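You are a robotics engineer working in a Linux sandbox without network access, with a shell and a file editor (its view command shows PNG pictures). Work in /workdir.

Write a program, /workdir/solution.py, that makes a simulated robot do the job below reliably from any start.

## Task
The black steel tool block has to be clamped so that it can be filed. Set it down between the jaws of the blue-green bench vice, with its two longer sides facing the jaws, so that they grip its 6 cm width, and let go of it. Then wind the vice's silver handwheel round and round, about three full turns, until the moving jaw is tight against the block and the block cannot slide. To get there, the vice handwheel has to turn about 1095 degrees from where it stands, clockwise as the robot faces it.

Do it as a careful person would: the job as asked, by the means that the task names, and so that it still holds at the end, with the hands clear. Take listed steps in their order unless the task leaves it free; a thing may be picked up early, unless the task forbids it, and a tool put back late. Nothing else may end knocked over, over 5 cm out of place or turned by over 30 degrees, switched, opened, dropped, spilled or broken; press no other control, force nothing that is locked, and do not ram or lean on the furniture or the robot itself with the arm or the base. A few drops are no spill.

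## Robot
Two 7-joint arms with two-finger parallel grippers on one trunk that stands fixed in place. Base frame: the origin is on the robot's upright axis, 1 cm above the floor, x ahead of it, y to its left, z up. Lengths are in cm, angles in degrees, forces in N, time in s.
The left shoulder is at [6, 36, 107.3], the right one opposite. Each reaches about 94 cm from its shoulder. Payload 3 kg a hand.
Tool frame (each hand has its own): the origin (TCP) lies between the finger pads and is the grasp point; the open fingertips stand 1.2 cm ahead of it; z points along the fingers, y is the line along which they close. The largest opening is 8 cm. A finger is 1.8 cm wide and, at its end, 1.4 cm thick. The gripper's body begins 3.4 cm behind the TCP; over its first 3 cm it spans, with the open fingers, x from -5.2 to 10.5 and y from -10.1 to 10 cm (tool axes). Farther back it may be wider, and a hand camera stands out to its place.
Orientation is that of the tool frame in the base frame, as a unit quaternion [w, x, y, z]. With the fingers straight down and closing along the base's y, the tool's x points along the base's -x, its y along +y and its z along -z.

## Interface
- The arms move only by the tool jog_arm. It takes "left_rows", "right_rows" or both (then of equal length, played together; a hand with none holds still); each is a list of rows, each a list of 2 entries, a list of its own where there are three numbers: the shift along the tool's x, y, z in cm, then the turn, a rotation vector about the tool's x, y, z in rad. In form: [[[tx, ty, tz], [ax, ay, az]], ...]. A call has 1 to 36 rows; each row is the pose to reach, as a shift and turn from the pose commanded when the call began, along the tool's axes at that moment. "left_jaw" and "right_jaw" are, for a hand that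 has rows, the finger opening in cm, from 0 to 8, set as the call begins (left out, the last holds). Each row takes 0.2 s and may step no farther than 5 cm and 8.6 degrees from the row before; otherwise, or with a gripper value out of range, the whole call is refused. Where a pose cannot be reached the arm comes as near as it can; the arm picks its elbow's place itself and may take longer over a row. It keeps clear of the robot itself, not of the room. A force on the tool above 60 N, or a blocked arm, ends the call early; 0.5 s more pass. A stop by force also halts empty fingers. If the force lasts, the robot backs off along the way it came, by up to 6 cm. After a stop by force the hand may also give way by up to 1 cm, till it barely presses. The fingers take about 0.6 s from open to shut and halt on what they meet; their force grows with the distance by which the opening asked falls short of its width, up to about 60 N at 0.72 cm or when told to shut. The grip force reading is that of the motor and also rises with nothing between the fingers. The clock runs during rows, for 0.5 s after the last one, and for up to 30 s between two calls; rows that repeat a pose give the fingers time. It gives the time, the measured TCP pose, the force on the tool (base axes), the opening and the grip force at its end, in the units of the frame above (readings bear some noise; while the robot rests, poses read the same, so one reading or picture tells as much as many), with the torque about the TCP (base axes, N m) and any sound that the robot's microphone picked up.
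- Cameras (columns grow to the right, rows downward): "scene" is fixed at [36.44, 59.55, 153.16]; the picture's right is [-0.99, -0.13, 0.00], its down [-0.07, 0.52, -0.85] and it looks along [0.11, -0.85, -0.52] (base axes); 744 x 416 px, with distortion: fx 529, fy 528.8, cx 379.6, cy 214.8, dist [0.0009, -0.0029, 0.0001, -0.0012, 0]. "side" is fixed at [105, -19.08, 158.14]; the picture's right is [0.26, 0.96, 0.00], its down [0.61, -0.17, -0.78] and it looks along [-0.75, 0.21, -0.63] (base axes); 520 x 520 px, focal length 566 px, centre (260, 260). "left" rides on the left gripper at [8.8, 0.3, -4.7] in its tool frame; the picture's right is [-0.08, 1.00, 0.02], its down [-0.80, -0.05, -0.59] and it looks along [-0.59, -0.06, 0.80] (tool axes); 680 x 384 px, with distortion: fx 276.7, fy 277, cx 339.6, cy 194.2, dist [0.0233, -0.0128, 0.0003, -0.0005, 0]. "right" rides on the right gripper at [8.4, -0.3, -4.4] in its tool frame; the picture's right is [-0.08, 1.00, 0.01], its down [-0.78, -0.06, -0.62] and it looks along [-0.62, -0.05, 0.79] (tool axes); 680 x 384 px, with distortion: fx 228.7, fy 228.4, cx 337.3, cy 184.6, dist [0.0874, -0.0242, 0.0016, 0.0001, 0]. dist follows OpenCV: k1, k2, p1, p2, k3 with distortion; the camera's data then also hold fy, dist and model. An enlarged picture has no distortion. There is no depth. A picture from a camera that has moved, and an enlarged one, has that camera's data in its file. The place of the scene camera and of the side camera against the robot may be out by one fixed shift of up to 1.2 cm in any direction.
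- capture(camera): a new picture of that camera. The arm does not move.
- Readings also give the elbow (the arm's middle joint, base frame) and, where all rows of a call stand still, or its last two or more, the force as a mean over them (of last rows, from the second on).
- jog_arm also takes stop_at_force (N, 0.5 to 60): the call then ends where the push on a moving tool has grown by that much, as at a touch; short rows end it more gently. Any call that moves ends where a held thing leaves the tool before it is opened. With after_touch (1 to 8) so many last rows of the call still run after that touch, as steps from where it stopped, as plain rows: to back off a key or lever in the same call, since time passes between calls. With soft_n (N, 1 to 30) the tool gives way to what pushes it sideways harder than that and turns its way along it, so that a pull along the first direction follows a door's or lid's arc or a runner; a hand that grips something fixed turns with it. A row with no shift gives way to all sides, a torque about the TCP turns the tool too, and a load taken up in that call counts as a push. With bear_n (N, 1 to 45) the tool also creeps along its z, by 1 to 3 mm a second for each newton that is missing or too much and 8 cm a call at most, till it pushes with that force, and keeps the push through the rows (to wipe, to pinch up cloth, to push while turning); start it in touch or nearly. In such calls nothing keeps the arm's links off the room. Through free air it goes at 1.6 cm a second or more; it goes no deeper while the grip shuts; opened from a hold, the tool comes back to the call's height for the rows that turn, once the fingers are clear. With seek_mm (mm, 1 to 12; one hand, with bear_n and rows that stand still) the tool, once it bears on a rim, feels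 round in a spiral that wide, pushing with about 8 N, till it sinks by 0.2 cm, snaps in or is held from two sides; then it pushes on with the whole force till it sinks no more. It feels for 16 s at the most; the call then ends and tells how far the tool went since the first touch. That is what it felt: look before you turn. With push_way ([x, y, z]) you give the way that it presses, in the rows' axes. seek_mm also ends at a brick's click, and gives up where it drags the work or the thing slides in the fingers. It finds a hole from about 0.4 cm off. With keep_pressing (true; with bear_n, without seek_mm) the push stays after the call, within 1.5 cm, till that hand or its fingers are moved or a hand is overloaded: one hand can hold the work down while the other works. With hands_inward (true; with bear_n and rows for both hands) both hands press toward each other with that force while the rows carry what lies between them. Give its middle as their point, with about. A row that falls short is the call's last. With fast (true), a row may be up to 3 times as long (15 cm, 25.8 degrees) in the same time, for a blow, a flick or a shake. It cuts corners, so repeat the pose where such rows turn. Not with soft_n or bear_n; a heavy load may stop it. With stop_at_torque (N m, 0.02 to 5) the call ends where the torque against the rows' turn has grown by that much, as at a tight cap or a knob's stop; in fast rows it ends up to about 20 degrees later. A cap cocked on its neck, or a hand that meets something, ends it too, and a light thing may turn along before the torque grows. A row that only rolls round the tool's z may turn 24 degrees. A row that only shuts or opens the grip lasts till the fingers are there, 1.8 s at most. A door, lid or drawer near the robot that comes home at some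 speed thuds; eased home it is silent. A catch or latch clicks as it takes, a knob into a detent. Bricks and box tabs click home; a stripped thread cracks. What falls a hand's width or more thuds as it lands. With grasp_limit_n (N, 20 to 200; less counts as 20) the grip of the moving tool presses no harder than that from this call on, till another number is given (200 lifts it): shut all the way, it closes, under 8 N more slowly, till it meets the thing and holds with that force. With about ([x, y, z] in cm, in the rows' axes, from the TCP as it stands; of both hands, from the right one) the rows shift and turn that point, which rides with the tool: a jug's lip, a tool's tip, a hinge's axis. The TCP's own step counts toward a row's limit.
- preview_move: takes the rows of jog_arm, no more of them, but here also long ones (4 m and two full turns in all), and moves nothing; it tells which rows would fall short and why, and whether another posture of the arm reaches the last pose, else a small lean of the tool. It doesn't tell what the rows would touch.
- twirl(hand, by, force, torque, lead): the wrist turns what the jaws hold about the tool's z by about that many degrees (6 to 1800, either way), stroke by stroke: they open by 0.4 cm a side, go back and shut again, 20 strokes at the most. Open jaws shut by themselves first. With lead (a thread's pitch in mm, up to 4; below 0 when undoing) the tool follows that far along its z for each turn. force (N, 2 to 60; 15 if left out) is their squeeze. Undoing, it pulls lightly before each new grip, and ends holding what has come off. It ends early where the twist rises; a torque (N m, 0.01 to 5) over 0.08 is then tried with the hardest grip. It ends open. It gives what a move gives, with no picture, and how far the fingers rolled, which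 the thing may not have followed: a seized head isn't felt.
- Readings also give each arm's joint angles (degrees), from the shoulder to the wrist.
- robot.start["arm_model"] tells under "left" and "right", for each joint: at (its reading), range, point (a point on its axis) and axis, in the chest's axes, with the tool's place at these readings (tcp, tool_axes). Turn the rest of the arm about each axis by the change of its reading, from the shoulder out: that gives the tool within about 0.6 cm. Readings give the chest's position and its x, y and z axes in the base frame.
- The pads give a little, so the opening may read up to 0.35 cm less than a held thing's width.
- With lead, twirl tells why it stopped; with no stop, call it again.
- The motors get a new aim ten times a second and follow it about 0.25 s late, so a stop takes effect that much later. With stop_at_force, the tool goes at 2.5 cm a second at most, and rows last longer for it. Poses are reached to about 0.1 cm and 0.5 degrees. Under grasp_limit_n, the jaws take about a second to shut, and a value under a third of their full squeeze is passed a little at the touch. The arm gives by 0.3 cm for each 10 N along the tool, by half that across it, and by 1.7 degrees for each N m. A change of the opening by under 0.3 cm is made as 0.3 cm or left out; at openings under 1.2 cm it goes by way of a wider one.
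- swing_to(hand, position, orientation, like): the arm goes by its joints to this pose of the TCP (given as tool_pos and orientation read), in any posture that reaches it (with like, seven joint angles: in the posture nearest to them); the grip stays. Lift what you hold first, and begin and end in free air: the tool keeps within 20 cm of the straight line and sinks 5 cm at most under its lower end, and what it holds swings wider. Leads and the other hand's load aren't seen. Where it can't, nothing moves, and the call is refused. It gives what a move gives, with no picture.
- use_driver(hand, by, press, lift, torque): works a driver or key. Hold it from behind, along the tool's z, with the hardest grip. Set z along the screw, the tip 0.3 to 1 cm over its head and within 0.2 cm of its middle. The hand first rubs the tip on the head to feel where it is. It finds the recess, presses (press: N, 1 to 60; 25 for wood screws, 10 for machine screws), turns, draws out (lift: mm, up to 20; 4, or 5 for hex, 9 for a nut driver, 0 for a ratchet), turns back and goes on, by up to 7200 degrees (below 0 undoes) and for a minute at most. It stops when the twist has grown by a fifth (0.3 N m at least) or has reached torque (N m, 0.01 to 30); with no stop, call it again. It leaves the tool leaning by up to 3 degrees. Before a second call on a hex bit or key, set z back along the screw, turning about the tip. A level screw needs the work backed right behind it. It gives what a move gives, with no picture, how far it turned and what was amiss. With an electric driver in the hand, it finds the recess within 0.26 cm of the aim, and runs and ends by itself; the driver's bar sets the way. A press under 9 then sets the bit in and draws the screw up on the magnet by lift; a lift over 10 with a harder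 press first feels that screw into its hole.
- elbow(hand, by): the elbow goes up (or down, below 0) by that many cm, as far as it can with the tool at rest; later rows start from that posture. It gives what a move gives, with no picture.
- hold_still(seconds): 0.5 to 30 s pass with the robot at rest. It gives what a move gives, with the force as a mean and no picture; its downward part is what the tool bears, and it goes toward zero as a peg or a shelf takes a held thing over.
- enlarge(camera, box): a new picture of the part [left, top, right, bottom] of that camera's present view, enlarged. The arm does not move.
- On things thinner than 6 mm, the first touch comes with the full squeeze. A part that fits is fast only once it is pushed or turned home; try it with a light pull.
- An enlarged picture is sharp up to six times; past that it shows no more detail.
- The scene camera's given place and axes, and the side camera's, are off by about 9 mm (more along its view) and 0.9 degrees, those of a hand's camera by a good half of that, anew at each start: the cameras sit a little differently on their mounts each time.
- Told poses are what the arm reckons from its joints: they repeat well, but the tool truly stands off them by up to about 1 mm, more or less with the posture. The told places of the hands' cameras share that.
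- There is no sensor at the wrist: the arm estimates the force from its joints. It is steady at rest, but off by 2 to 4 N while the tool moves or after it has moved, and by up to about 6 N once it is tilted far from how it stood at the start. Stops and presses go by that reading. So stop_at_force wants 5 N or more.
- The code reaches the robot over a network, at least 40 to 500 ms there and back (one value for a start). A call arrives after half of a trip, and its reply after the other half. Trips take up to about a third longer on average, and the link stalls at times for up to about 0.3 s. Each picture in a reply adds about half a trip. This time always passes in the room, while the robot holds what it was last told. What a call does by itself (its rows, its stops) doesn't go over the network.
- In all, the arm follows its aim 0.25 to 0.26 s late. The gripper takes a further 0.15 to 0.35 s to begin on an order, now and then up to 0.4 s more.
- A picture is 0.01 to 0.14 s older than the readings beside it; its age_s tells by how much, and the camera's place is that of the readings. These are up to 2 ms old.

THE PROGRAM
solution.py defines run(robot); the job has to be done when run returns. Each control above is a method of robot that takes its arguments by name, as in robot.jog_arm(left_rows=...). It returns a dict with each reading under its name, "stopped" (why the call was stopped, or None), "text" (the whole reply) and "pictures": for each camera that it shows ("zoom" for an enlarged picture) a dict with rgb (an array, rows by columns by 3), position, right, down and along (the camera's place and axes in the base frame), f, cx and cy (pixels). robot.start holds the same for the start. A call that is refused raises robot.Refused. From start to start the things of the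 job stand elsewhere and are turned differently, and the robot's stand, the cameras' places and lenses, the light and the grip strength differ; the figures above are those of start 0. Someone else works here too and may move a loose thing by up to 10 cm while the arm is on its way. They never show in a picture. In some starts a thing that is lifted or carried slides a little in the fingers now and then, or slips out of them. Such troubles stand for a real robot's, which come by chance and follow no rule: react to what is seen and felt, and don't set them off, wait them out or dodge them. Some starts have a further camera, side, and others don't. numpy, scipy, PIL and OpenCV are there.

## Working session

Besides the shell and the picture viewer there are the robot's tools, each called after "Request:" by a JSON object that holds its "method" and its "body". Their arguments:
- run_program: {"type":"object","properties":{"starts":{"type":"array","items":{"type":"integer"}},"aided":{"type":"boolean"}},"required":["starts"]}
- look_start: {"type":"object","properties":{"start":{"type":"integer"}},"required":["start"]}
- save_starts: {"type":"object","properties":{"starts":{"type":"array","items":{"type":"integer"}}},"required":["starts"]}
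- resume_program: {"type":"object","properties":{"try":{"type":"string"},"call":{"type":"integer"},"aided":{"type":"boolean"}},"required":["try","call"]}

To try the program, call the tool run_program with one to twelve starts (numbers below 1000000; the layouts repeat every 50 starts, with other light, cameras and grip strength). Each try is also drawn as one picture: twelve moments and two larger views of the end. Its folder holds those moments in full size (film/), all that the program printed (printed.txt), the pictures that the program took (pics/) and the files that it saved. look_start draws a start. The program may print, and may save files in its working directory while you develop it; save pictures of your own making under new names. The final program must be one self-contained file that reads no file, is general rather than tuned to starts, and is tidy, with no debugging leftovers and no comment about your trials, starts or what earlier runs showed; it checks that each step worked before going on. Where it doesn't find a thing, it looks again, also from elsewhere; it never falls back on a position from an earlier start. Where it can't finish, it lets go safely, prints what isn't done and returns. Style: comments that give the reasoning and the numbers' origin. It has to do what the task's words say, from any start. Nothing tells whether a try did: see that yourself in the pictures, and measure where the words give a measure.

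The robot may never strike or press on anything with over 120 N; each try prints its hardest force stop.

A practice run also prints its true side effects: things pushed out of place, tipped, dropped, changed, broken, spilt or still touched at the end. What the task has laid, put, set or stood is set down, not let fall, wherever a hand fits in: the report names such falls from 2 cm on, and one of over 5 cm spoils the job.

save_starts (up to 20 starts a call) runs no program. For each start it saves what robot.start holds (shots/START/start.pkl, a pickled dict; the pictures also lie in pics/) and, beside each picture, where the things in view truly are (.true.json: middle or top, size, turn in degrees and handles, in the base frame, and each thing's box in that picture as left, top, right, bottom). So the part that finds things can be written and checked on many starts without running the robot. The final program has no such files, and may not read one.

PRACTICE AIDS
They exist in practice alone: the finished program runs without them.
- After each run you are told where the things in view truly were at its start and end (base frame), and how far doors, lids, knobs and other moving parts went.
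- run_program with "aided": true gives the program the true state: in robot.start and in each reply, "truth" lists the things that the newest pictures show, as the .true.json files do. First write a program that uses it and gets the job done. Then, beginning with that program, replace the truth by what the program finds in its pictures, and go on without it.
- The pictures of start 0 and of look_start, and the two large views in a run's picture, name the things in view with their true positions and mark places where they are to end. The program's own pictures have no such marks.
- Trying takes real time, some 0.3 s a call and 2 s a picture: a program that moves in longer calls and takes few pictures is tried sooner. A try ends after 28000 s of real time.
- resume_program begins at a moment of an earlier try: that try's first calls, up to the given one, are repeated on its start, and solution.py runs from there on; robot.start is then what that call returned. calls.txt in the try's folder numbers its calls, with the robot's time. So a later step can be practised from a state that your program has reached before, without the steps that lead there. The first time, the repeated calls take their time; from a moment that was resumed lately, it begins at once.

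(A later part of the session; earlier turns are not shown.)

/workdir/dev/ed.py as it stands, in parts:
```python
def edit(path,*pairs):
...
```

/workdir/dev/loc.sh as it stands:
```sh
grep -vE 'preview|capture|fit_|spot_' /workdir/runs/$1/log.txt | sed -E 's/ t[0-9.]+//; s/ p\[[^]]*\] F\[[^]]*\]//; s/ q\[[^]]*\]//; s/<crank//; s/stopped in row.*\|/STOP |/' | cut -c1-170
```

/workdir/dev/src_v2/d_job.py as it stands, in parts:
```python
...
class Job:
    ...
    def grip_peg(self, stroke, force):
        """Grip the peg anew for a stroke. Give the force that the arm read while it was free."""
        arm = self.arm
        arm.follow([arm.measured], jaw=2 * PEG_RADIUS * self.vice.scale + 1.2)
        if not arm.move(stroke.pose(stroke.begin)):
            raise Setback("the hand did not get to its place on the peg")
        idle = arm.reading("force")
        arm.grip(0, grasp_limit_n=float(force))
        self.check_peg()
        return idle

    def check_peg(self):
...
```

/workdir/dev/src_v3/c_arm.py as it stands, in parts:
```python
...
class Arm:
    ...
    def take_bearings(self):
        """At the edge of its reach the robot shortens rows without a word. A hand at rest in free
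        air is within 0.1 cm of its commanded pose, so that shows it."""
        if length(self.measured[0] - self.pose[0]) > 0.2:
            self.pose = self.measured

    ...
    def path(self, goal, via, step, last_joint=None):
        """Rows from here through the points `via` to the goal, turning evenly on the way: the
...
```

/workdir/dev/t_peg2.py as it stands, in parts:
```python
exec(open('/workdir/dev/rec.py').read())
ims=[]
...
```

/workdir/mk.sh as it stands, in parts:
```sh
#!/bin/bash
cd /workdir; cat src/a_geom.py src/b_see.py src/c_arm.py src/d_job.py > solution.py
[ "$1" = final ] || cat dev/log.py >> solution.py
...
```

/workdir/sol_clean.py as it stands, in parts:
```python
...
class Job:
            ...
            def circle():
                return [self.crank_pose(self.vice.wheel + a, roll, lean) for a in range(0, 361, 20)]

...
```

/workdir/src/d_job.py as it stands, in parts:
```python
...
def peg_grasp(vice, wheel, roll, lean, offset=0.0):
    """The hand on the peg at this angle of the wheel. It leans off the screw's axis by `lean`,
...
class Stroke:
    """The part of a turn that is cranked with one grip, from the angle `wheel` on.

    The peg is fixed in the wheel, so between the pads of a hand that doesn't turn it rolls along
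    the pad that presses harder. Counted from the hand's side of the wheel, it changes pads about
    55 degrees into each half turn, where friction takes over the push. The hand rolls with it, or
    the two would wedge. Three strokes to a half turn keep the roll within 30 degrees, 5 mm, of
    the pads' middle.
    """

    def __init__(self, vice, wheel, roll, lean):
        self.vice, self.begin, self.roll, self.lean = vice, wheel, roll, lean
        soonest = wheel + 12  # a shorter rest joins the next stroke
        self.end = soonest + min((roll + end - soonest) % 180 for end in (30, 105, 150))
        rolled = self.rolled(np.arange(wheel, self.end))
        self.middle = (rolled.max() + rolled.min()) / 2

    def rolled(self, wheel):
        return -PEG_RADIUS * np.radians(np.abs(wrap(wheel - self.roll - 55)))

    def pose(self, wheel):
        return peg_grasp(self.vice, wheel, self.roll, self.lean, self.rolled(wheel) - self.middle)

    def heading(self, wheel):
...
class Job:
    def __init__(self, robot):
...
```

```bash
cd /workdir && dev/loc.sh 030_start75 | grep -B2 -A62 -m1 'approach_wheel \[' | grep -vE '^#[0-9]+ grip_peg' | cut -c1-120 | sed 's/ l n/ n/; s/<grip_peg//' | head -48; grep -E '^#(109) ' runs/030_start75/log.txt | cut -c1-300; grep -E '^#(10[3-8]) ' runs/030_start75/log.txt | grep -o 'q\[.*\] |'
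```

```text
    read_wheel_and_jaw [72.328, -13.687, 89.333, 1.599, 1.058, -0.163, -0.034]
#43 travel<approach_wheel n12 w4.48/0.2 |loc[-18.4, 0.06, 8.96] d[0.0, 0.05, -0.05] a0.4 Fv[3.0, -1.0, 1.0]
    approach_wheel [0, 45]
#45 move n11 w4.48/0.0 |loc[-18.43, 0.13, 3.93] d[-0.03, 0.13, -0.07] a0.4 Fv[5.0, 1.0, 0.0]
#47 move n1 w3.31/0.1 |loc[-18.41, 0.15, 3.63] d[-0.01, 0.15, -0.12] a0.3 Fv[6.0, -0.0, 0.0]
#48 grip n1 w2.13/17.6 |loc[-18.41, 0.09, 3.66] d[-0.01, 0.08, -0.09] a0.3 Fv[5.0, 0.0, 0.0]
#49 sweep n6 w2.09/17.5 |loc[-18.39, -1.79, 3.7] d[0.01, 0.4, 0.04] a1.1 Fv[2.0, 11.0, 5.0]
    sweep [29.84, np.True_]
#51 move n1 w3.31/0.1 |loc[-18.42, -1.68, 3.42] d[-0.02, 0.12, -0.11] a0.2 Fv[6.0, -1.0, 2.0]
#52 grip n1 w2.09/19.4 |loc[-18.42, -1.74, 3.45] d[-0.02, 0.06, -0.08] a0.2 Fv[6.0, -3.0, 3.0]
#53 sweep n12 w2.09/18.1 |loc[-18.37, -3.49, -0.81] d[0.04, -0.16, 0.74] a0.5 Fv[8.0, -5.0, 14.0]
    sweep [102.84, np.True_]
#55 move n1 w3.27/0.1 |loc[-18.38, -3.39, -0.04] d[0.02, 0.12, -0.05] a0.2 Fv[5.0, -2.0, 0.0]
#56 grip n1 w2.09/16.9 |loc[-18.38, -3.52, -0.06] d[0.03, -0.01, -0.07] a0.1 Fv[7.0, -4.0, 1.0]
#57 sweep n8 w2.09/18.4 |loc[-18.38, -1.71, -3.25] d[0.02, -0.32, 0.21] a0.6 Fv[10.0, -13.0, 5.0]
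    sweep [151.84, np.True_]
#59 move n1 w3.31/0.0 |loc[-18.41, -1.59, -2.34] d[-0.01, 0.12, -0.08] a0.2 Fv[6.0, 1.0, -1.0]
#60 grip n1 w2.09/18.1 |loc[-18.39, -1.66, -2.35] d[0.01, 0.04, -0.09] a0.2 Fv[6.0, -3.0, 1.0]
#61 sweep n10 w2.09/19.0 |loc[-18.45, 1.92, -3.2] d[-0.05, -0.26, -0.1] a0.7 Fv[8.0, -13.0, 0.0]
    sweep [211.84, np.True_]
#63 move n1 w3.27/0.0 |loc[-18.45, 2.01, -2.77] d[-0.05, 0.11, -0.08] a0.2 Fv[5.0, -1.0, 0.0]
#64 grip n1 w2.05/16.5 |loc[-18.41, 1.99, -2.75] d[-0.01, 0.09, -0.06] a0.2 Fv[5.0, -0.0, 1.0]
#65 sweep n12 w2.09/18.5 |loc[-18.46, 3.4, 1.29] d[-0.06, 0.07, -1.08] a1.4 Fv[7.0, -6.0, -20.0]
    sweep [278.84, np.True_]
#67 move n1 w3.31/0.1 |loc[-18.41, 3.7, 0.43] d[-0.01, 0.15, -0.08] a0.2 Fv[3.0, -0.0, 2.0]
#68 grip n1 w2.09/17.7 |loc[-18.42, 3.43, 0.43] d[-0.02, -0.13, -0.09] a0.3 Fv[9.0, -8.0, 0.0]
#69 sweep n9 w2.09/17.3 STOP |loc[-18.44, 2.86, 1.79] d[-0.05, 1.53, -2.64] a1.3 Fv[7.0, -2.0, 3.0]
    sweep [296.84, False]
#71 move n1 w3.27/0.1 |loc[-18.48, 3.3, 1.62] d[-0.08, 0.09, -0.13] a0.3 Fv[5.0, 0.0, -0.0]
#72 grip n1 w2.09/36.2 |loc[-18.43, 3.08, 1.32] d[-0.03, -0.14, -0.44] a0.2 Fv[10.0, -8.0, 0.0]
#73 move<press_on n1 w2.09/36.5 |loc[-18.43, 3.07, 1.33] d[-0.03, -0.04, -0.71] a0.1 Fv[9.0, -6.0, -5.0]
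#74 move<press_on n1 w2.09/37.4 |loc[-18.43, 3.06, 1.36] d[-0.17, 0.16, -0.92] a0.5 Fv[4.0, -2.0, -8.0]
#75 move<press_on n1 w2.09/36.4 |loc[-18.43, 3.05, 1.39] d[-0.25, 0.31, -1.15] a1.0 Fv[-1.0, 2.0, -13.0]
#76 move<press_on n1 w2.09/36.8 |loc[-18.43, 3.04, 1.43] d[-0.23, 0.42, -1.38] a1.4 Fv[1.0, 4.0, -16.0]
#77 move<press_on n1 w2.05/35.8 |loc[-18.42, 2.95, 1.63] d[-0.23, 0.45, -1.44] a1.6 Fv[-1.0, 6.0, -21.0]
#78 move<press_on n1 w2.05/35.7 |loc[-18.42, 2.93, 1.67] d[-0.22, 0.56, -1.67] a1.9 Fv[-1.0, 7.0, -24.0]
#79 move<press_on n1 w2.09/36.3 |loc[-18.43, 2.85, 1.83] d[-0.2, 0.63, -1.76] a2.1 Fv[-4.0, 9.0, -29.0]
#80 move<press_on n1 w2.09/37.0 |loc[-18.43, 2.76, 1.96] d[-0.14, 0.7, -1.89] a2.3 Fv[-1.0, 7.0, -29.0]
#81 move<press_on n1 w2.09/38.5 |loc[-18.42, 2.65, 2.14] d[-0.12, 0.79, -1.94] a2.5 Fv[-3.0, 11.0, -28.0]
#82 move<press_on n1 w2.09/36.2 |loc[-18.41, 2.09, 2.82] d[-0.06, 0.37, -1.47] a1.3 Fv[3.0, -0.0, -27.0]
#83 move<press_on n1 w2.05/35.6 |loc[-18.4, 1.89, 3.0] d[-0.1, 0.53, -1.4] a1.5 Fv[-3.0, 8.0, -26.0]
#84 move<press_on n1 w2.09/36.7 |loc[-18.38, 1.74, 3.13] d[-0.03, 0.69, -1.41] a2.0 Fv[-5.0, 11.0, -26.0]
#85 move<press_on n1 w2.09/37.2 |loc[-18.38, 1.59, 3.28] d[0.04, 0.84, -1.38] a2.1 Fv[-3.0, 14.0, -25.0]
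    press_on [326.84, np.True_]
#87 move n1 w3.31/0.0 |loc[-18.46, 2.1, 2.73] d[-0.06, 0.14, -0.14] a0.3 Fv[5.0, 1.0, 1.0]
#88 grip n1 w2.09/18.3 |loc[-18.44, 2.07, 2.6] d[-0.04, 0.11, -0.28] a0.2 Fv[7.0, -3.0, 1.0]
#89 sweep n11 w2.09/20.2 |loc[-18.42, -1.56, 3.88] d[-0.02, 0.64, -0.07] a0.9 Fv[3.0, 15.0, 4.0]
    sweep [386.84, np.True_]
#109 t211.4 sweep l n9 p[52.72, -11.65, 98.25] F[6.2, -6.3, -0.2] w1.6/17.4 q[55, 19, -6, 114, -65, 36, 102] stopped in row 7 (left hand): the force on the tool changed by as much as was asked; the commanded pose now lies on the row's line, as far along as the tool got |loc[-18.47, 2.44, 1.12] d[-0.
q[56, 24, -8, 113, -70, 33, 110] |
q[56, 24, -8, 113, -71, 33, 110] |
q[55, 18, -7, 116, -66, 35, 104] |
q[55, 18, -7, 116, -67, 34, 105] |
q[55, 18, -7, 116, -69, 33, 107] |
q[55, 19, -7, 116, -69, 33, 107] |
```

```bash
cd /workdir && python3 - <<'EOF'
import sys; sys.path.insert(0,'/workdir/dev')
from ed import edit
edit('src/d_job.py',
('''    The peg is fixed in the wheel, so between''','''    def __init__(self, vice, wheel, roll, lean):'''),
'''    The peg is fixed in the wheel, so between the pads of a hand that doesn't turn it rolls along
    the pad that presses harder. Counted from the hand's side of the wheel, it changes to the outer
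    pad about 55 degrees into each half turn, where friction takes over the push; on the inner one
    it would wedge. So the hand rolls with it, and runs a little inside the peg's circle. Three
    strokes to a half turn keep the roll within 30 degrees, 5 mm, of the pads' middle.
    """

    INWARD = 0.4  # twice what the hand's place against the screw may be out by

''',
'''        return peg_grasp(self.vice, wheel, self.roll, self.lean, self.rolled(wheel) - self.middle)
''','''        offset = self.rolled(wheel) - self.middle
        position, axes = peg_grasp(self.vice, wheel, self.roll, self.lean, offset)
        return position + self.INWARD * np.sin(np.radians(wheel - self.roll)) * axes[:, 1], axes
''')
edit('src/c_arm.py','self.pose[0]) > 0.2:','self.pose[0]) > 0.12:')
edit('dev/exp_regrip.py','    return idle\n','')
EOF
./mk.sh; cat dev/exp_regrip.py >> solution.py
```

```text
(no output)
```

Request:
{"method": "run_program", "body": {"starts": [75,57], "aided": true}}

```text
start 75: the program ran to its end; ended at 306 s after 195 calls; force stops 0; side effects: none; picture: runs/031_start75/film.png
truly, at the start (base frame, cm): tool block middle [64.5, 4.9, 92.6], turned -96.0 degrees; vice jaws top [72.3, -13.7, 95.3], turned -88.0 degrees; vice handwheel middle [56.3, -14.1, 97.5], turned to -0.0 degrees (shut 0.0, open 360.0); oilstone middle [67.3, 19.8, 90.6], turned -105.0 degrees; vice jaw middle [66.2, -13.9, 97.1], slid to -0.0 (shut -1.6, open 2.6)
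truly, at the end (base frame, cm): tool block middle [73.3, -13.6, 98.5], turned -88.0 degrees; vice jaws top [72.3, -13.7, 95.3], turned -88.0 degrees; vice handwheel middle [56.3, -14.3, 97.5], turned to 1100.6 degrees (shut 0.0, open 360.0); vice jaw middle [68.1, -13.8, 97.1], slid to 1.94 (shut -1.6, open 2.6); blast cabinet door middle [63.4, -64.9, 113.1], turned to 0.0 degrees (shut 0.0, open 110.0); wire brush middle [83.9, 12.1, 91.5], turned -115.0 degrees; oilstone middle [67.3, 19.8, 90.6], turned -105.0 degrees
truly, parts that move: vice handwheel turns from 0 (shut) to 360 (open) degrees: -0 at the start, -0.3 to 1101.1 on the way, 1100.6 at the end; vice jaw slides from -16 (shut) to 26 (open) mm: -0 at the start, -0 to 19.4 on the way, 19.4 at the end; finishing bench right drawer slides from 0 (shut) to 393 (open) mm: 0 at the start, 0 to 0 on the way, 0 at the end; wire wheel brush turns from 0 (shut) to 360 (open) degrees: 0 at the start, 0 to 0 on the way, 0 at the end; blast cabinet door turns from 0 (shut) to 110 (open) degrees: 0 at the start, 0 to 0 on the way, 0 at the end
The block is clamped; the handwheel has turned 1100 degrees.

start 57: the program ran to its end; ended at 464 s after 401 calls; force stops 0; side effects: none; picture: runs/031_start57/film.png
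truly, at the start (base frame, cm): tool block middle [43.2, -42.6, 93.8], turned -30.0 degrees; vice jaws top [35.0, -66.3, 96.6], turned -139.0 degrees; vice handwheel middle [24.3, -54.0, 98.8], turned to -0.0 degrees (shut 0.0, open 360.0); vice jaw middle [30.9, -61.6, 98.4], slid to -0.0 (shut -1.6, open 2.7)
truly, at the end (base frame, cm): tool block middle [35.5, -67.1, 99.8], turned 41.0 degrees; vice jaws top [35.0, -66.3, 96.6], turned -139.0 degrees; vice handwheel middle [24.2, -54.1, 98.8], turned to 1099.4 degrees (shut 0.0, open 360.0); vice jaw middle [32.2, -63.1, 98.4], slid to 1.96 (shut -1.6, open 2.7); wire brush middle [59.8, -55.4, 92.8], turned -173.0 degrees; oilstone middle [59.5, -40.2, 91.8], turned -147.0 degrees
truly, parts that move: vice handwheel turns from 0 (shut) to 360 (open) degrees: -0 at the start, -0 to 1099.5 on the way, 1099.4 at the end; vice jaw slides from -16 (shut) to 27 (open) mm: -0 at the start, -0 to 19.6 on the way, 19.6 at the end; finishing bench right drawer slides from 0 (shut) to 399 (open) mm: 0 at the start, 0 to 0 on the way, 0 at the end
Looking again, since the hand could not push the peg on.
The block is clamped; the handwheel has turned 1098 degrees.
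```

```bash
cd /workdir && for r in runs/031*; do echo $r; grep 'RG est' $r/log.txt | cut -c1-120; done
```

```text
runs/031_start57
  RG est -0 (120) true-est: open 0.5 grip 2.7 Fend [-0.  1. -2.] Fgrip [-2.  3.  3.] w 2.13
  RG est 30 (150) true-est: open 5.0 grip 5.5 Fend [-6. 10.  7.] Fgrip [-0.  1.  1.] w 2.13
  RG est 88 (208) true-est: open 0.3 grip 1.1 Fend [-6.  9.  6.] Fgrip [ 0. -1. -1.] w 2.13
  RG est 167 (287) true-est: open -8.5 grip -8.2 Fend [  4. -14.  -1.] Fgrip [ 2. -0. -3.] w 2.13
  RG est 213 (333) true-est: open -6.7 grip -4.6 Fend [  4.  -8. -14.] Fgrip [ 3. -1. -3.] w 2.13
  RG est 277 (37) true-est: open -7.5 grip -7.4 Fend [ -3.   3. -12.] Fgrip [-0. -0.  1.] w 2.13
  RG est 347 (107) true-est: open -10.5 grip -9.4 Fend [-10.  15.   2.] Fgrip [-6.  9.  7.] w 2.13
  RG est 391 (151) true-est: open -2.9 grip 0.5 Fend [-1.  6. 14.] Fgrip [1. 1. 3.] w 2.13
  RG est 445 (205) true-est: open 1.8 grip 1.8 Fend [-2.  3. 12.] Fgrip [-0.  1. -0.] w 2.13
  RG est 527 (287) true-est: open -7.6 grip -7.5 Fend [  1. -16.   0.] Fgrip [ 2. -4.  2.] w 2.13
  RG est 572 (332) true-est: open -5.9 grip -4.6 Fend [ 4. -9. -3.] Fgrip [ 3. -3.  2.] w 2.13
  RG est 625 (25) true-est: open -0.1 grip -1.6 Fend [  3.  -1. -20.] Fgrip [-4.  4.  4.] w 2.13
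  RG est 708 (108) true-est: open -11.3 grip -11.0 Fend [-3. 14.  6.] Fgrip [-8.  6.  6.] w 2.13
  RG est 750 (150) true-est: open -3.6 grip -0.1 Fend [-4. 10. 17.] Fgrip [-2.  2.  7.] w 2.13
  RG est 803 (203) true-est: open 2.1 grip 2.1 Fend [-3.  4. 13.] Fgrip [-1. -0. -1.] w 2.13
  RG est 886 (286) true-est: open -7.3 grip -7.0 Fend [  4. -13.   1.] Fgrip [-1. -2.  1.] w 2.13
  RG est 932 (332) true-est: open -5.6 grip -4.5 Fend [  1. -10.  -3.] Fgrip [ 2. -3.  1.] w 2.09
  RG est 993 (33) true-est: open -6.1 grip -5.9 Fend [  1.  -0. -18.] Fgrip [-2.  1.  2.] w 2.13
  RG est 1064 (104) true-est: open -11.1 grip -11.7 Fend [-3. 15.  1.] Fgrip [-5.  8. 10.] w 2.13
  RG est 12 (132) true-est: open 1081.7 grip 1081.6 Fend [-0.  2. -2.] Fgrip [-3.  4.  5.] w 2.13
  RG est 15 (135) true-est: open 1083.0 grip 1081.9 Fend [-14.  33.  12.] Fgrip [-4.  6.  3.] w 2.13
runs/031_start75
  RG est -0 (360) true-est: open 0.2 grip -0.1 Fend [-1. -2. -0.] Fgrip [1. 1. 1.] w 2.13
  RG est 29 (29) true-est: open -3.3 grip -3.8 Fend [-4. 11.  6.] Fgrip [-1.  1.  1.] w 2.09
  RG est 106 (106) true-est: open -3.5 grip -4.4 Fend [  9. -17.   8.] Fgrip [  6. -13.   3.] w 2.05
  RG est 152 (152) true-est: open -1.7 grip 0.3 Fend [  7. -18.   2.] Fgrip [-0. -6.  0.] w 2.09
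  RG est 210 (210) true-est: open -2.2 grip -2.1 Fend [  4. -12.  -0.] Fgrip [ 0. -1. -1.] w 2.09
  RG est 285 (285) true-est: open -0.3 grip -0.6 Fend [ -7.  11. -12.] Fgrip [-4.  9.  0.] w 2.09
  RG est 328 (328) true-est: open 2.2 grip 2.2 Fend [-7. 15. -7.] Fgrip [ 3. -0. -1.] w 2.09
  RG est 387 (27) true-est: open -3.6 grip -3.3 Fend [-3. 15.  1.] Fgrip [-0.  0.  0.] w 2.13
  RG est 467 (107) true-est: open -5.2 grip -5.9 Fend [  5. -13.   8.] Fgrip [  2. -11.  -1.] w 2.05
  RG est 512 (152) true-est: open -2.1 grip -0.1 Fend [  5. -22.   1.] Fgrip [ 1. -7.  2.] w 2.09
  RG est 571 (211) true-est: open -2.5 grip -2.6 Fend [ -1. -11.   1.] Fgrip [-0. -0. -0.] w 2.09
  RG est 645 (285) true-est: open -0.3 grip -0.9 Fend [ -5.  13. -12.] Fgrip [-7. 11. -1.] w 2.09
  RG est 687 (327) true-est: open 3.0 grip 3.0 Fend [-7. 16. -4.] Fgrip [-0. -0. -0.] w 2.09
  RG est 748 (28) true-est: open -4.4 grip -3.8 Fend [-6. 14. -1.] Fgrip [ 0.  0. -1.] w 2.13
  RG est 826 (106) true-est: open -3.9 grip -4.6 Fend [  7. -11.   8.] Fgrip [ 3. -8. -2.] w 2.05
  RG est 873 (153) true-est: open -2.1 grip -0.5 Fend [  9. -18.  -1.] Fgrip [ 2. -5.  1.] w 2.09
  RG est 930 (210) true-est: open -2.9 grip -3.2 Fend [  5. -11.   1.] Fgrip [1. 1. 1.] w 2.09
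  RG est 1004 (284) true-est: open -0.7 grip -1.5 Fend [-4. 11. -8.] Fgrip [-2.  7. -0.] w 2.05
  RG est 1047 (327) true-est: open 2.8 grip 2.9 Fend [-5. 14. -6.] Fgrip [ 2.  2. -0.] w 2.09
  RG est 1065 (345) true-est: open 3.8 grip 2.1 Fend [-3.  8. -7.] Fgrip [-0.  1. -1.] w 2.09
```

```bash
cd /workdir && cat mk.sh && wc -l src/*.py && cat src/a_geom.py src/b_see.py
```

```text
#!/bin/bash
cd /workdir; cat src/a_geom.py src/b_see.py src/c_arm.py src/d_job.py > solution.py
[ "$1" = final ] || cat dev/log.py >> solution.py
python3 -m py_compile solution.py
  240 src/a_geom.py
  328 src/b_see.py
  261 src/c_arm.py
  520 src/d_job.py
 1349 total
"""Set the black tool block between the jaws of the bench vice and wind the vice tight.

The vice and the block are found by fitting small solid models to the pictures. The same fit
finds how each camera sits on its mount, which is what makes it good to a millimetre or two.
The robot may stand askew, so arms and hand directions are chosen with a model of the arms.
Lengths are in cm, angles in degrees, forces in N. A pose is (position, rotation matrix).
"""
import itertools
from contextlib import suppress

import cv2
import numpy as np
from scipy import ndimage
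from scipy.spatial import ConvexHull
from scipy.spatial.transform import Rotation

UP = np.array([0.0, 0.0, 1.0])
DOWN = np.diag([-1.0, 1.0, -1.0])  # fingers down, closing along y, camera toward the robot


class Setback(Exception):
    """A step did not work; the message says what was seen or felt."""


# ------------------------------------------------------------------ geometry

def turn(vector):
    """Rotation matrix (or a stack of them) for a rotation vector in degrees."""
    return Rotation.from_rotvec(np.radians(vector)).as_matrix()


def turn_vector(matrix):
    return np.degrees(Rotation.from_matrix(matrix).as_rotvec())


def rot_x(angle):
    return turn([angle, 0, 0])


def rot_y(angle):
    return turn([0, angle, 0])


def rot_z(angle):
    return turn([0, 0, angle])


def wrap(angle, period=360):
    return (angle + period / 2) % period - period / 2


def bearing(vector):
    return np.degrees(np.arctan2(vector[1], vector[0]))


def length(vectors):
    return np.linalg.norm(vectors, axis=-1)


def grid(*axes):
    """Every combination of the given coordinates, one per row."""
    return np.stack(np.meshgrid(*axes, indexing="ij"), -1).reshape(-1, len(axes)).astype(float)


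def box_distance(points, low, high):
    """Signed distance from points to an axis-parallel box."""
    beyond = np.maximum(np.subtract(low, points), np.subtract(points, high))
    return length(np.maximum(beyond, 0)) + np.minimum(beyond.max(-1), 0)


def box(low, high, chamfer=0.0):
    """Corners of a box with chamfered edges."""
    middle, half = np.add(low, high) / 2, np.subtract(high, low) / 2
    signs = grid((-1, 1), (-1, 1), (-1, 1))
    corners = [middle + signs * (half - chamfer * (1 - axis)) for axis in np.eye(3)]
    return np.vstack(corners if chamfer else corners[:1])


def prism(start, end, radius, sides):
    """Corners of a prism whose axis runs along x or z, with one corner toward y."""
    axis = np.subtract(end, start) / length(np.subtract(end, start))
    ring = turn(np.outer(np.arange(sides) * 360 / sides, axis)) @ [0, radius, 0]
    return np.vstack([ring + start, ring + end])


class Shape:
    """A union of convex solids, each given as (corners, marked).

    A marked solid has the look that sets the thing off from its surroundings: a high value in
    the map of a View that `cue` names. Only the wiring of faces and edges is kept here; the
    methods take the corners where they stand now.
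    """

    def __init__(self, cue, solids):
        self.cue = cue
        self.corners = np.vstack([points for points, _ in solids])
        self.solid = np.repeat(np.arange(len(solids)), [len(points) for points, _ in solids])
        self.marked = np.array([int(marked) for _, marked in solids] + [0])  # last: no solid
        faces, edges, self.first_faces = [], [], []
        for index, (points, _) in enumerate(solids):
            offset = np.searchsorted(self.solid, index)
            hull = ConvexHull(points)
            planes = hull.equations
            # The hull comes as triangles; those in one plane make one face.
            leader = np.argmax(np.abs(planes[:, None] - planes).max(-1) < 1e-6, 1)
            leaders, face = np.unique(leader, return_inverse=True)
            face = face + len(faces)
            self.first_faces.append(len(faces))
            for k in leaders:
                a, b, c = points[hull.simplices[k]]
                outward = np.cross(b - a, c - a) @ planes[k, :3] > 0
                faces.append(hull.simplices[k][::1 if outward else -1] + offset)
            for k, corner in itertools.product(range(len(face)), range(3)):
                other = face[hull.neighbors[k, corner]]
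                if face[k] < other:
                    edges.append([*np.delete(hull.simplices[k], corner) + offset, face[k], other])
        self.faces, self.edges = np.array(faces), np.array(edges)

    def planes(self, corners):
        a, b, c = corners[self.faces].transpose(1, 0, 2)
        normals = np.cross(b - a, c - a)
        normals /= length(normals)[:, None]
        return normals, np.sum(normals * a, 1)

    def cast(self, corners, eye, points):
        """For rays from the eye through the points: how far along each first meets a solid
        (1 is at the point), and which solid that is (-1 for none)."""
        normals, offsets = self.planes(corners)
        slope = (points - eye) @ normals.T + 1e-12
        along = (offsets - normals @ eye) / slope
        enter = np.maximum.reduceat(np.where(slope < 0, along, 0), self.first_faces, 1)
        leave = np.minimum.reduceat(np.where(slope > 0, along, np.inf), self.first_faces, 1)
        enter[enter > leave - 1e-4] = np.inf
        return enter.min(1), np.where(np.isfinite(enter.min(1)), enter.argmin(1), -1)

    def edge_samples(self, corners, eye):
        """Points every 4 mm on the outlines and sharp creases that show from the eye, each as
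        its edge's two corners and its share of the way between them."""
        normals, offsets = self.planes(corners)
        facing = (normals @ eye > offsets)[self.edges[:, 2:]].sum(1)
        sharp = np.sum(normals[self.edges[:, 2]] * normals[self.edges[:, 3]], 1) < 0.75
        edges = self.edges[(facing == 1) | ((facing == 2) & sharp)]
        counts = np.ceil(length(corners[edges[:, 0]] - corners[edges[:, 1]]) / 0.4).astype(int)
        share = np.concatenate([(np.arange(n) + 0.5) / n for n in counts])[:, None]
        a, b = np.repeat(edges[:, :2], counts, 0).T
        shown = self.cast(corners, eye, between(corners, a, b, share))[0] > 0.998
        return a[shown], b[shown], share[shown]


def between(corners, a, b, share):
    return corners[a] + share * (corners[b] - corners[a])


# ------------------------------------------------------------------ the things
# Sizes were measured by triangulation in close pictures, for a block 6 cm wide. The whole
# workplace comes up to 8 % larger or smaller, so one scale is fitted along with the vice.

# Vice frame: origin on the bench under the middle of the open gap, x along the screw and away
# from the handwheel, z up.
BED, JAW_TOP, HALF_GAP, SCREW_HEIGHT = 5.6, 8.8, 3.9, 7.3
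WHEEL_FACE, PEG_END, PEG_RADIUS, CRANK = -15.55, -20.1, 1.0, 3.6
PITCH = 0.6  # the task's three turns close the gap from 7.8 to 6 cm
VICE = Shape("teal", [
    (prism((PEG_END, 0, SCREW_HEIGHT), (WHEEL_FACE, 0, SCREW_HEIGHT), PEG_RADIUS, 16), False),
    (box((-7.7, -6, 5.8), (-4.4, 6, JAW_TOP), 0.5), True),  # moving jaw
    (box((-4.4, -5.9, 5.7), (-HALF_GAP, 5.9, 8.7)), False),  # its black plate
    (box((4.4, -6, 5), (12.3, 6, JAW_TOP), 0.6), True),  # fixed jaw
    (box((HALF_GAP, -5.9, 5.7), (4.4, 5.9, 8.7)), False),  # its black plate
    (box((-12.7, -6.5, 0), (12.3, 6.5, 5), 0.6), True),  # base
    (box((-9.6, -4.8, 5), (4.2, 4.8, BED)), False),  # steel bed
    (box((-12.7, -3, 5), (-10.15, 3, 9.5), 0.5), True),  # the screw's bearing
    (prism((WHEEL_FACE, 0, SCREW_HEIGHT), (-14.3, 0, SCREW_HEIGHT), 5, 32), False),  # wheel
    (prism((-14.3, 0, SCREW_HEIGHT), (-12.7, 0, SCREW_HEIGHT), 1.2, 12), False),  # hub
    (prism((-10.15, 0, SCREW_HEIGHT), (-5, 0, SCREW_HEIGHT), 0.75, 12), False),  # screw
    (prism((9.3, 4, JAW_TOP), (9.3, 4, 8.95), 0.6, 12), False),  # two bolt heads
    (prism((9.3, -4, JAW_TOP), (9.3, -4, 8.95), 0.6, 12), False),
])
PEG_CORNERS, SLIDING_CORNERS = VICE.solid == 0, np.isin(VICE.solid, (1, 2))

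# What an arm has to stay out of, as boxes in the vice frame; the vice is bolted to the bench.
ROOM = [
    ((-12.7, -6.5, 0), (12.3, 6.5, BED)),  # vice base
    ((-7.7, -6, 0), (12.3, 6, JAW_TOP)),  # jaws
    ((-14.3, -3, 0), (-7.7, 3, 9.5)),  # bearing and screw
    ((PEG_END, -5, 2.3), (-14.3, 5, 12.3)),  # handwheel, with the peg at any angle
    ((-1.8, -1.8, 0), (2.7, 1.8, 11.6)),  # the block's boss, once it is in the vice
    ((-14, -13, -95), (50, 150, 0)),  # bench
    ((-13, 6.5, 0), (50, 150, 4.2)),  # the layer in which hand tools lie on it
    ((8, 42, 0), (50, 95, 30)),  # wire wheel machine
    ((-12, -100, -95), (60, -21.5, 47)),  # blast cabinet
]

# Block frame: origin in the middle of its foot, x along the longer sides. An eight-sided boss
# stands on the body, with corners on both axes, and two bright pins lie on one diagonal.
HALF_LENGTH, HALF_WIDTH, BODY_TOP, BOSS_TOP, BOSS_RADIUS = 3.5, 3.0, 3.5, 6.0, 1.8
BOSS_FLATS = 2 * BOSS_RADIUS * np.cos(np.pi / 8)
SLACK = 2 * (HALF_GAP - HALF_WIDTH)  # how far the moving jaw goes till it clamps
PINS = np.array([[2.5, 2.0, 3.65], [-2.5, -2.0, 3.65]])
BLOCK = Shape("dark", [
    (box((-HALF_LENGTH, -HALF_WIDTH, 0), (HALF_LENGTH, HALF_WIDTH, BODY_TOP), 0.4), True),
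    (np.vstack([prism(BODY_TOP * UP, (BOSS_TOP - 0.15) * UP, BOSS_RADIUS, 8),
                prism(BODY_TOP * UP, BOSS_TOP * UP, BOSS_RADIUS - 0.15, 8)]), True),  # chamfered
    *[(prism(pin - 0.15 * UP, pin, 0.4, 12), False) for pin in PINS],
])


class Vice:
    """The vice as it stands, from the values x, y, z, yaw, scale, wheel (the peg's angle,
    clockwise from the top) and travel (how far the moving jaw is in)."""

    def __init__(self, values):
        self.values = np.array(values, float)
        self.origin = self.values[:3]
        self.yaw, self.scale, self.wheel, self.travel = self.values[3:]
        self.axes = rot_z(self.yaw)

    def at(self, local):
        return self.origin + self.scale * np.asarray(local, float) @ self.axes.T

    def local(self, points):
        return (points - self.origin) @ self.axes / self.scale

    def wound(self, wheel, travel):
        return Vice([*self.values[:5], wheel, travel])

    def corners(self):
        local = VICE.corners.copy()
        local[PEG_CORNERS] += rot_x(self.wheel) @ (CRANK * UP)
        local[SLIDING_CORNERS, 0] += self.travel
        return self.at(local)

    def room_distance(self, points):
        local = self.local(points)
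        return self.scale * np.min([box_distance(local, *limits) for limits in ROOM], 0)


def block_corners(pose, scale):
    return pose[0] + scale * BLOCK.corners @ pose[1].T


# ------------------------------------------------------------------ seeing

HANDS = ("left", "right")
# How far a camera may sit off its told place (cm) and axes (degrees), as the interface states.
HAND_MOUNT, FIXED_MOUNT = [0.4] * 3 + [0.4] * 3, [0.8] * 3 + [0.7] * 3
# A thing counts as seen if this share of its edges shows. That is well over chance, by which one
# edge in three is found within 1 pixel where 3 are searched.
SEEN = 0.58


def tool_pose(reply, hand):
    w, x, y, z = reply[hand + "_orientation"]
    return np.array(reply[hand + "_tool_pos"], float), Rotation.from_quat([x, y, z, w]).as_matrix()


def pick(image, pixels):
    """Bilinear samples of an image at an array of (column, row); 0 outside it."""
    where = [pixels[..., 1], pixels[..., 0]]
    return ndimage.map_coordinates(image, where, order=1, output=np.float32)


class View:
    """One picture, the maps made from it, and its camera.

    `mount` is the camera's mounting error (shift and turn in its own axes). All views of one
    camera share that array, and fits refine it in place.
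    """

    def __init__(self, camera, picture, mount, reply):
        self.camera, self.mount = camera, mount
        self.place = np.array(picture["position"], float)
        self.axes = np.array([picture["right"], picture["down"], picture["along"]], float).T
        self.focal = np.array([picture["f"], picture.get("fy", picture["f"])])
        self.centre = np.array([picture["cx"], picture["cy"]])
        self.distortion = picture.get("dist", np.zeros(5))
        rgb = cv2.GaussianBlur(np.asarray(picture["rgb"], np.float32), (0, 0), 0.7)
        self.colour = np.sqrt(rgb + 10).transpose(2, 0, 1)  # the root evens out the grain
        self.dark = -np.log(rgb.mean(2) + 12)  # in logs, contrast doesn't depend on the light
        self.teal = self.teal_map(cv2.GaussianBlur(rgb, (0, 0), 1.0))
        self.free = np.zeros(rgb.shape[:2], np.uint8)  # 1 where neither border nor finger is
        self.free[4:-4, 4:-4] = 1
        if camera in HANDS:
            position, axes = tool_pose(reply, camera)
            # A finger's tip and root with 0.6 cm all round, for the mounting error.
            finger = np.vstack([box((-1.5, -0.6, -1.2), (1.5, 2, 1.8)),
                                box((-1.7, -0.3, -5), (1.7, 3.4, -3))])
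            finger[:, 1] += reply[camera + "_gripper_width"] / 2
            for side in (1, -1):
                pixels = self.project(position + (finger * [1, side, 1]) @ axes.T)
                cv2.fillConvexPoly(self.free, cv2.convexHull(pixels.astype(np.int32)), 0)

    @staticmethod
    def teal_map(rgb):
        """0 to 1: green and blue about equal, and both well over red."""
        logs = np.log(rgb + 8)
        tint = logs - logs.mean(2, keepdims=True)
        greyish = (length(tint) < 0.22) & (rgb.mean(2) > 50)
        if greyish.any():  # floor, wall and robot are grey: their tint is the camera's cast
            logs = logs - np.median(tint[greyish], 0)
        red, green, blue = logs.transpose(2, 0, 1)
        strength = (green + blue) / 2 - red
        hue = (blue - green) / np.maximum(strength, 0.05)  # green paint < -0.5, blue paint > 0.7
        return np.clip(strength / 0.2 - 0.3, 0, 1) * np.clip(3 - 5 * np.abs(hue - 0.05), 0, 1)

    @property
    def eye(self):
        return self.place + self.axes @ self.mount[:3]

    def project(self, points):
        seen = (points - self.eye) @ (self.axes @ turn(self.mount[3:]))
        depth = np.maximum(seen[..., 2], 1e-3)
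        x, y = seen[..., 0] / depth, seen[..., 1] / depth
        x, y = np.clip(x, -5, 5), np.clip(y, -5, 5)
        r2 = np.minimum(x * x + y * y, 3)  # beyond the picture the lens formula folds back
        k1, k2, p1, p2, k3 = self.distortion
        gain = 1 + r2 * (k1 + r2 * (k2 + r2 * k3))
        bent = [x * gain + 2 * p1 * x * y + p2 * (r2 + 2 * x * x),
                y * gain + 2 * p2 * x * y + p1 * (r2 + 2 * y * y)]
        return np.stack(bent, -1) * self.focal + self.centre

    def sample(self, image, points):
        """The map's values where the points show, and whether they are in free view."""
        pixels = self.project(points)
        return pick(image, pixels), pick(self.free, pixels) > 0.5


class Matches:
    """For points on a model's edges, the picture's edge within `reach` pixels across each.

    With a long reach only the borders of the marked solids are sought, with their sign, since
    those can't be mixed up. With a short one, any edge of any colour counts. The search can be
    kept to a `part` of the model (a mask of corners), and to what the `vice` doesn't hide.
    """

    def __init__(self, view, shape, corners, reach, part=None, vice=None):
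        a, b, share = shape.edge_samples(corners, view.eye)
        points, along = between(corners, a, b, share), corners[b] - corners[a]
        pixels = view.project(points)
        tangent = view.project(points + 0.01 * along) - pixels
        tangent /= length(tangent)[:, None] + 1e-12
        normal = tangent[:, ::-1] * [1, -1]
        steps = np.arange(-reach - 1, reach + 1.01, 0.5)
        line = pixels[:, None] + steps[:, None] * normal[:, None]
        band = np.array([line + k * tangent[:, None] for k in (-1, 0, 1)])
        usable = pick(view.free, pixels) > 0.5
        if part is not None:
            usable &= part[a]
        if vice is not None:
            usable &= VICE.cast(vice.corners(), view.eye, points)[0] > 0.98
        if reach > 3:
            across = np.cross(along, points - view.eye)  # the 3-D way of `normal`
            across *= 0.1 / length(across)[:, None]
            ahead, behind = (shape.marked[shape.cast(corners, view.eye, points + way)[1]]
                             for way in (across, -across))
            profile = pick(getattr(view, shape.cue), band).mean(0)
            # Times 4 brings the cue's steps to the size of the colour's.
            slope = 4 * (profile[:, 2:] - profile[:, :-2]) * (ahead - behind)[:, None]
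            usable &= ahead != behind
        else:
            profile = np.stack([pick(channel, band).mean(0) for channel in view.colour], -1)
            slope = length(profile[:, 2:] - profile[:, :-2])
        before, middle, after, steps = slope[:, :-2], slope[:, 1:-1], slope[:, 2:], steps[2:-2]
        merit = middle * (middle > before) * (middle >= after) * np.exp(-1.5 * (steps / reach) ** 2)
        best = np.arange(len(merit)), merit.argmax(1)
        bend = np.minimum(before[best] - 2 * middle[best] + after[best], -1e-6)
        offset = steps[best[1]] + 0.25 * (before[best] - after[best]) / bend  # parabola's peak
        found = usable & (merit[best] > 0.12)  # weaker steps are grain
        self.sought = usable.sum()
        self.where = a[found], b[found], share[found]
        self.target = (pixels + offset[:, None] * normal)[found]
        self.normal, self.weight = normal[found], np.minimum(middle[best] / 0.6, 1)[found]
        self.view = view

    def misses(self, corners):
        """How many pixels each model point lies off its edge."""
        pixels = self.view.project(between(corners, *self.where))
        return np.sum((pixels - self.target) * self.normal, 1)


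def fit(views, shape, corners_of, guess, spread, reaches, calibrate=False, **limits):
    """Refine the values `guess` (uncertain by `spread`) until corners_of(values) lies on the
    views' edges. With `calibrate`, the cameras' mounting errors are refined too."""
    mounts = {view.camera: view.mount for view in views} if calibrate else {}
    count = len(guess)
    state = np.concatenate([guess, *mounts.values()])
    prior = np.concatenate([guess, np.zeros(6 * len(mounts))])
    unit = np.concatenate([spread, *[HAND_MOUNT if c in HANDS else FIXED_MOUNT for c in mounts]])

    def adopt(values):
        for mount, error in zip(mounts.values(), values[count:].reshape(-1, 6)):
            mount[:] = error
        return corners_of(values[:count])

    def misses(matches, values):
        corners = adopt(values)
        return np.concatenate([m.misses(corners) for m in matches])

    for reach in reaches:
        matches = [Matches(view, shape, adopt(state), reach, **limits) for view in views]
        miss = misses(matches, state)
        slopes = np.array([misses(matches, state + 1e-3 * d) - miss for d in np.diag(unit)]) / 1e-3
        strength = np.concatenate([m.weight for m in matches])
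        step = np.zeros(len(state))
        for _ in range(6):  # least squares, reweighted so that wrong matches lose their say
            weight = strength / (1 + ((miss + step @ slopes) / (0.3 * reach)) ** 2) / reach
            step = -np.linalg.solve(slopes * weight @ slopes.T + np.eye(len(state)),
                                    slopes @ (weight * miss) + (state - prior) / unit)
        state = state + step * unit
    adopt(state)
    return state[:count]


def agreement(views, shape, corners, **limits):
    """The share of the model's visible edges that the pictures show within a pixel."""
    matches = [Matches(view, shape, corners, 3, **limits) for view in views]
    hits = sum(np.sum(np.abs(m.misses(corners)) < 1) for m in matches)
    return hits / max(sum(m.sought for m in matches), 30)


def fit_vice(views, vice, reaches):
    """Refine the vice's place and size, and with them the cameras."""
    def placed(values):
        return Vice([*values, vice.wheel, vice.travel])

    return placed(fit(views, VICE, lambda values: placed(values).corners(), vice.values[:5],
                      [2, 2, 2, 5, 0.03], reaches, calibrate=True))


def read_wheel_and_jaw(views, vice):
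    """Try every angle of the peg and every place of the moving jaw against the pictures. The
    peg takes views from two sides, as one line of sight crosses its circle twice."""
    def best(options, part):
        return max(options, key=lambda v: agreement(views, VICE, v.corners(), part=part))

    vice = best([vice.wound(a, vice.travel) for a in range(-180, 180, 2)], PEG_CORNERS)
    vice = best([vice.wound(vice.wheel, t) for t in np.arange(-1.5, 2.5, 0.08)], SLIDING_CORNERS)
    return vice.wound(*fit(views, VICE, lambda values: vice.wound(*values).corners(),
                           vice.values[5:], [2, 0.1], (3, 2)))


def find_vice(views):
    """Search all that the arms can reach for the vice's pattern of blue-green; None if absent."""
    low, size = np.array([-10, -110, 62]), (130, 220, 60)
    cells = grid(*map(np.arange, size))
    votes = np.zeros(len(cells))
    for view in views:
        teal, free = view.sample(cv2.GaussianBlur(view.teal, (0, 0), 2), cells + low)
        votes += (teal - 0.3) * free  # a hand may hide it, so "not teal" counts for less
    votes = votes.reshape(size)
    # Teal: the tops of both jaws and of the bearing, and the base's flanks. Not teal: the gap,
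    # where bed and plates show, and the air all round.
    pattern = [(grid((6, 8.5, 11), (-4.5, -1.5, 1.5, 4.5), [JAW_TOP]), 1),
               (grid([-6], (-5, -2.5, 0, 2.5, 5), [JAW_TOP]), 1),
               (grid([-11.4], (-2, 0, 2), [9.5]), 0.5),
               (grid((-11, -6, 0, 6, 11), (-6, 6), [4]), 0.5),
               (grid((-1.5, 0, 1.5), (-3, 0, 3), [7.5]), -1),
               (grid((-12, -6, 0, 6, 12), (-11, 11), [6]), -1),
               (grid((-19, 17), (-6, 0, 6), [6]), -1)]
    seeds = cells[np.argsort(ndimage.uniform_filter(votes, (5, 5, 1)).ravel())[-6000:]]
    guesses = []
    for yaw in range(-90, 91, 6):  # the handwheel faces the robot, more or less
        origins = seeds - rot_z(yaw) @ [8.5, 0, JAW_TOP]  # a seed stands for the fixed jaw's top
        score = 0
        for points, weight in pattern:
            where = (origins[:, None] + points @ rot_z(yaw).T).transpose(2, 0, 1)
            score = score + weight * ndimage.map_coordinates(votes, where, order=0).mean(1)
        guesses.append((score.max(), *(origins[score.argmax()] + low), yaw, 1, 0, 0))
    for _, *values in sorted(guesses, reverse=True)[:3]:
        vice = fit_vice(views, Vice(values), (20, 16, 12, 9, 6, 4, 3, 2))
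        if sum(agreement([view], VICE, vice.corners()) > SEEN for view in views) >= 2:
            return vice
        for view in views:
            view.mount[:] = 0
    return None


def pin_places(view, vice, floor):
    """The likeliest places of a block's pin, were the block standing at the height `floor` of
    the vice frame: small spots that are brighter than everything right round them."""
    xs, ys = np.arange(-22, 32, 0.15), np.arange(-14, 52, 0.15)  # the bench within reach
    points = vice.at(grid(xs, ys, [floor + PINS[0, 2]]))
    dark, free = (a.reshape(len(xs), -1) for a in view.sample(view.dark, points))
    dark = cv2.GaussianBlur(dark, (0, 0), 1)
    ring = np.abs(length(grid(range(-6, 7), range(-6, 7))).reshape(13, 13) - 5) < 0.5  # 0.75 cm
    spot = (cv2.erode(dark, ring.astype(np.uint8)) - dark) * free
    peaks = np.flatnonzero((spot == cv2.dilate(spot, np.ones((9, 9)))) & (spot > 0.1))
    return points[peaks[np.argsort(-spot.ravel()[peaks])[:12]]]


def block_likeness(view, feet, axes, scale):
    """How much the view looks like an upright block at each of the poses: about 1 if so, 0 or
    less if not. Pins must be bright, the body evenly dark, and the outline darker inside."""
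    def sample(local):
        return view.sample(view.dark, feet[:, None] + scale * local @ axes.transpose(0, 2, 1))

    eye = np.einsum("nij,ni->nj", axes, view.eye - feet) / scale
    inside = grid(np.linspace(-2.8, 2.8, 5), np.linspace(-2.3, 2.3, 5), (0.6, BODY_TOP))
    body, free = sample(inside[length(inside[:, None] - PINS).min(1) > 1])
    shade = np.quantile(body, 0.15, axis=1)
    sight = eye[:, None] - PINS
    at_boss_top = PINS + sight * (BOSS_TOP - PINS[0, 2]) / sight[..., 2:]
    behind_boss = np.minimum(length(at_boss_top[..., :2]),
                             length((at_boss_top + PINS)[..., :2] / 2)) < BOSS_RADIUS + 0.2
    pins, shown = sample(PINS)
    pins = np.where(shown & ~behind_boss, np.clip((shade[:, None] - pins) / 0.35 - 1, -1, 1), 0.3)
    outline = 0
    for way, half, side in (((1, 0, 0), HALF_LENGTH, (0, 2.2, 0)), ((0, 1, 0), HALF_WIDTH, (2.7, 0, 0))):
        for out in (np.array(way), -np.array(way)):
            # A side that faces the camera ends at its foot, any other at its top.
            height = np.where(eye @ out > half, 0.3, BODY_TOP - 0.3)[:, None, None]
            edge = half * out + np.outer(np.linspace(-1, 1, 5), side) + height * UP
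            step = sample(edge - 0.35 * out)[0] - sample(edge + 0.35 * out)[0]
            outline = outline + np.clip(step / 0.3, -0.5, 1).mean(1) / 4
    black = np.clip((shade - np.median(view.dark)) / 0.5, -2, 1)
    return (0.45 * pins.mean(1) + 0.35 * outline + 0.2 * black) * (free.mean(1) > 0.7)


def spot_block(views, vice):
    """The six likeliest distinct poses for an upright block on the bench, on the vice's bed or
    on its jaws, each with its likeness."""
    found = []
    for floor in (0, BED, JAW_TOP):
        pins = np.vstack([pin_places(view, vice, floor) for view in views])
        axes = np.tile(turn(np.outer(np.arange(0, 360, 4), UP)), (len(pins), 1, 1))
        feet = np.repeat(pins, 90, 0) - vice.scale * axes @ PINS[0]
        x, y, _ = np.abs(vice.local(feet)).T
        possible = {0: (x > 15) | (y > 9), BED: (x < 2) & (y < 6.5), JAW_TOP: (x < 12) & (y < 6)}
        feet, axes = feet[possible[floor]], axes[possible[floor]]
        if len(feet):
            likeness = [block_likeness(view, feet, axes, vice.scale) for view in views]
            # A view in which the block is hidden has no veto.
            found += zip(zip(feet, axes), length(np.maximum(likeness, 0).T))
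    spots = []
    for pose, likeness in sorted(found, key=lambda spot: -spot[1]):
        if len(spots) < 6 and not any(alike(pose, other, 1.0) for other, _ in spots):
            spots.append((pose, likeness))
    return spots


def askew(block, other):
    """By how much one block is turned against the other; half a turn makes no difference."""
    return wrap(bearing(block[1][:, 0]) - bearing(other[1][:, 0]), 180)


def alike(block, other, leeway):
    """Whether two poses of the block are within `leeway` cm, and ten times as many degrees."""
    return length(block[0] - other[0]) < leeway and abs(askew(block, other)) < 10 * leeway


def fit_block(views, pose, vice, spread):
    """Refine a block's pose, and give it with its agreement. `spread` says how far it may shift,
    and turn about its boss, along the base's axes."""
    boss = vice.scale * (BODY_TOP + BOSS_TOP) / 2 * UP

    def moved(change):
        axes = turn(change[3:]) @ pose[1]
        return pose[0] + change[:3] + (pose[1] - axes) @ boss, axes

    def corners(change):
        return block_corners(moved(change), vice.scale)

    # A wide search mends a poor guess; a narrow one isn't drawn to the jaws' black plates.
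    changes = [fit(views, BLOCK, corners, np.zeros(6), spread, reaches, vice=vice)
               for reaches in ((16, 11, 7, 5, 3, 2), (3, 3, 3, 3, 2))]
    shares = [agreement(views, BLOCK, corners(change), vice=vice) for change in changes]
    return moved(changes[np.argmax(shares)]), max(shares)
```

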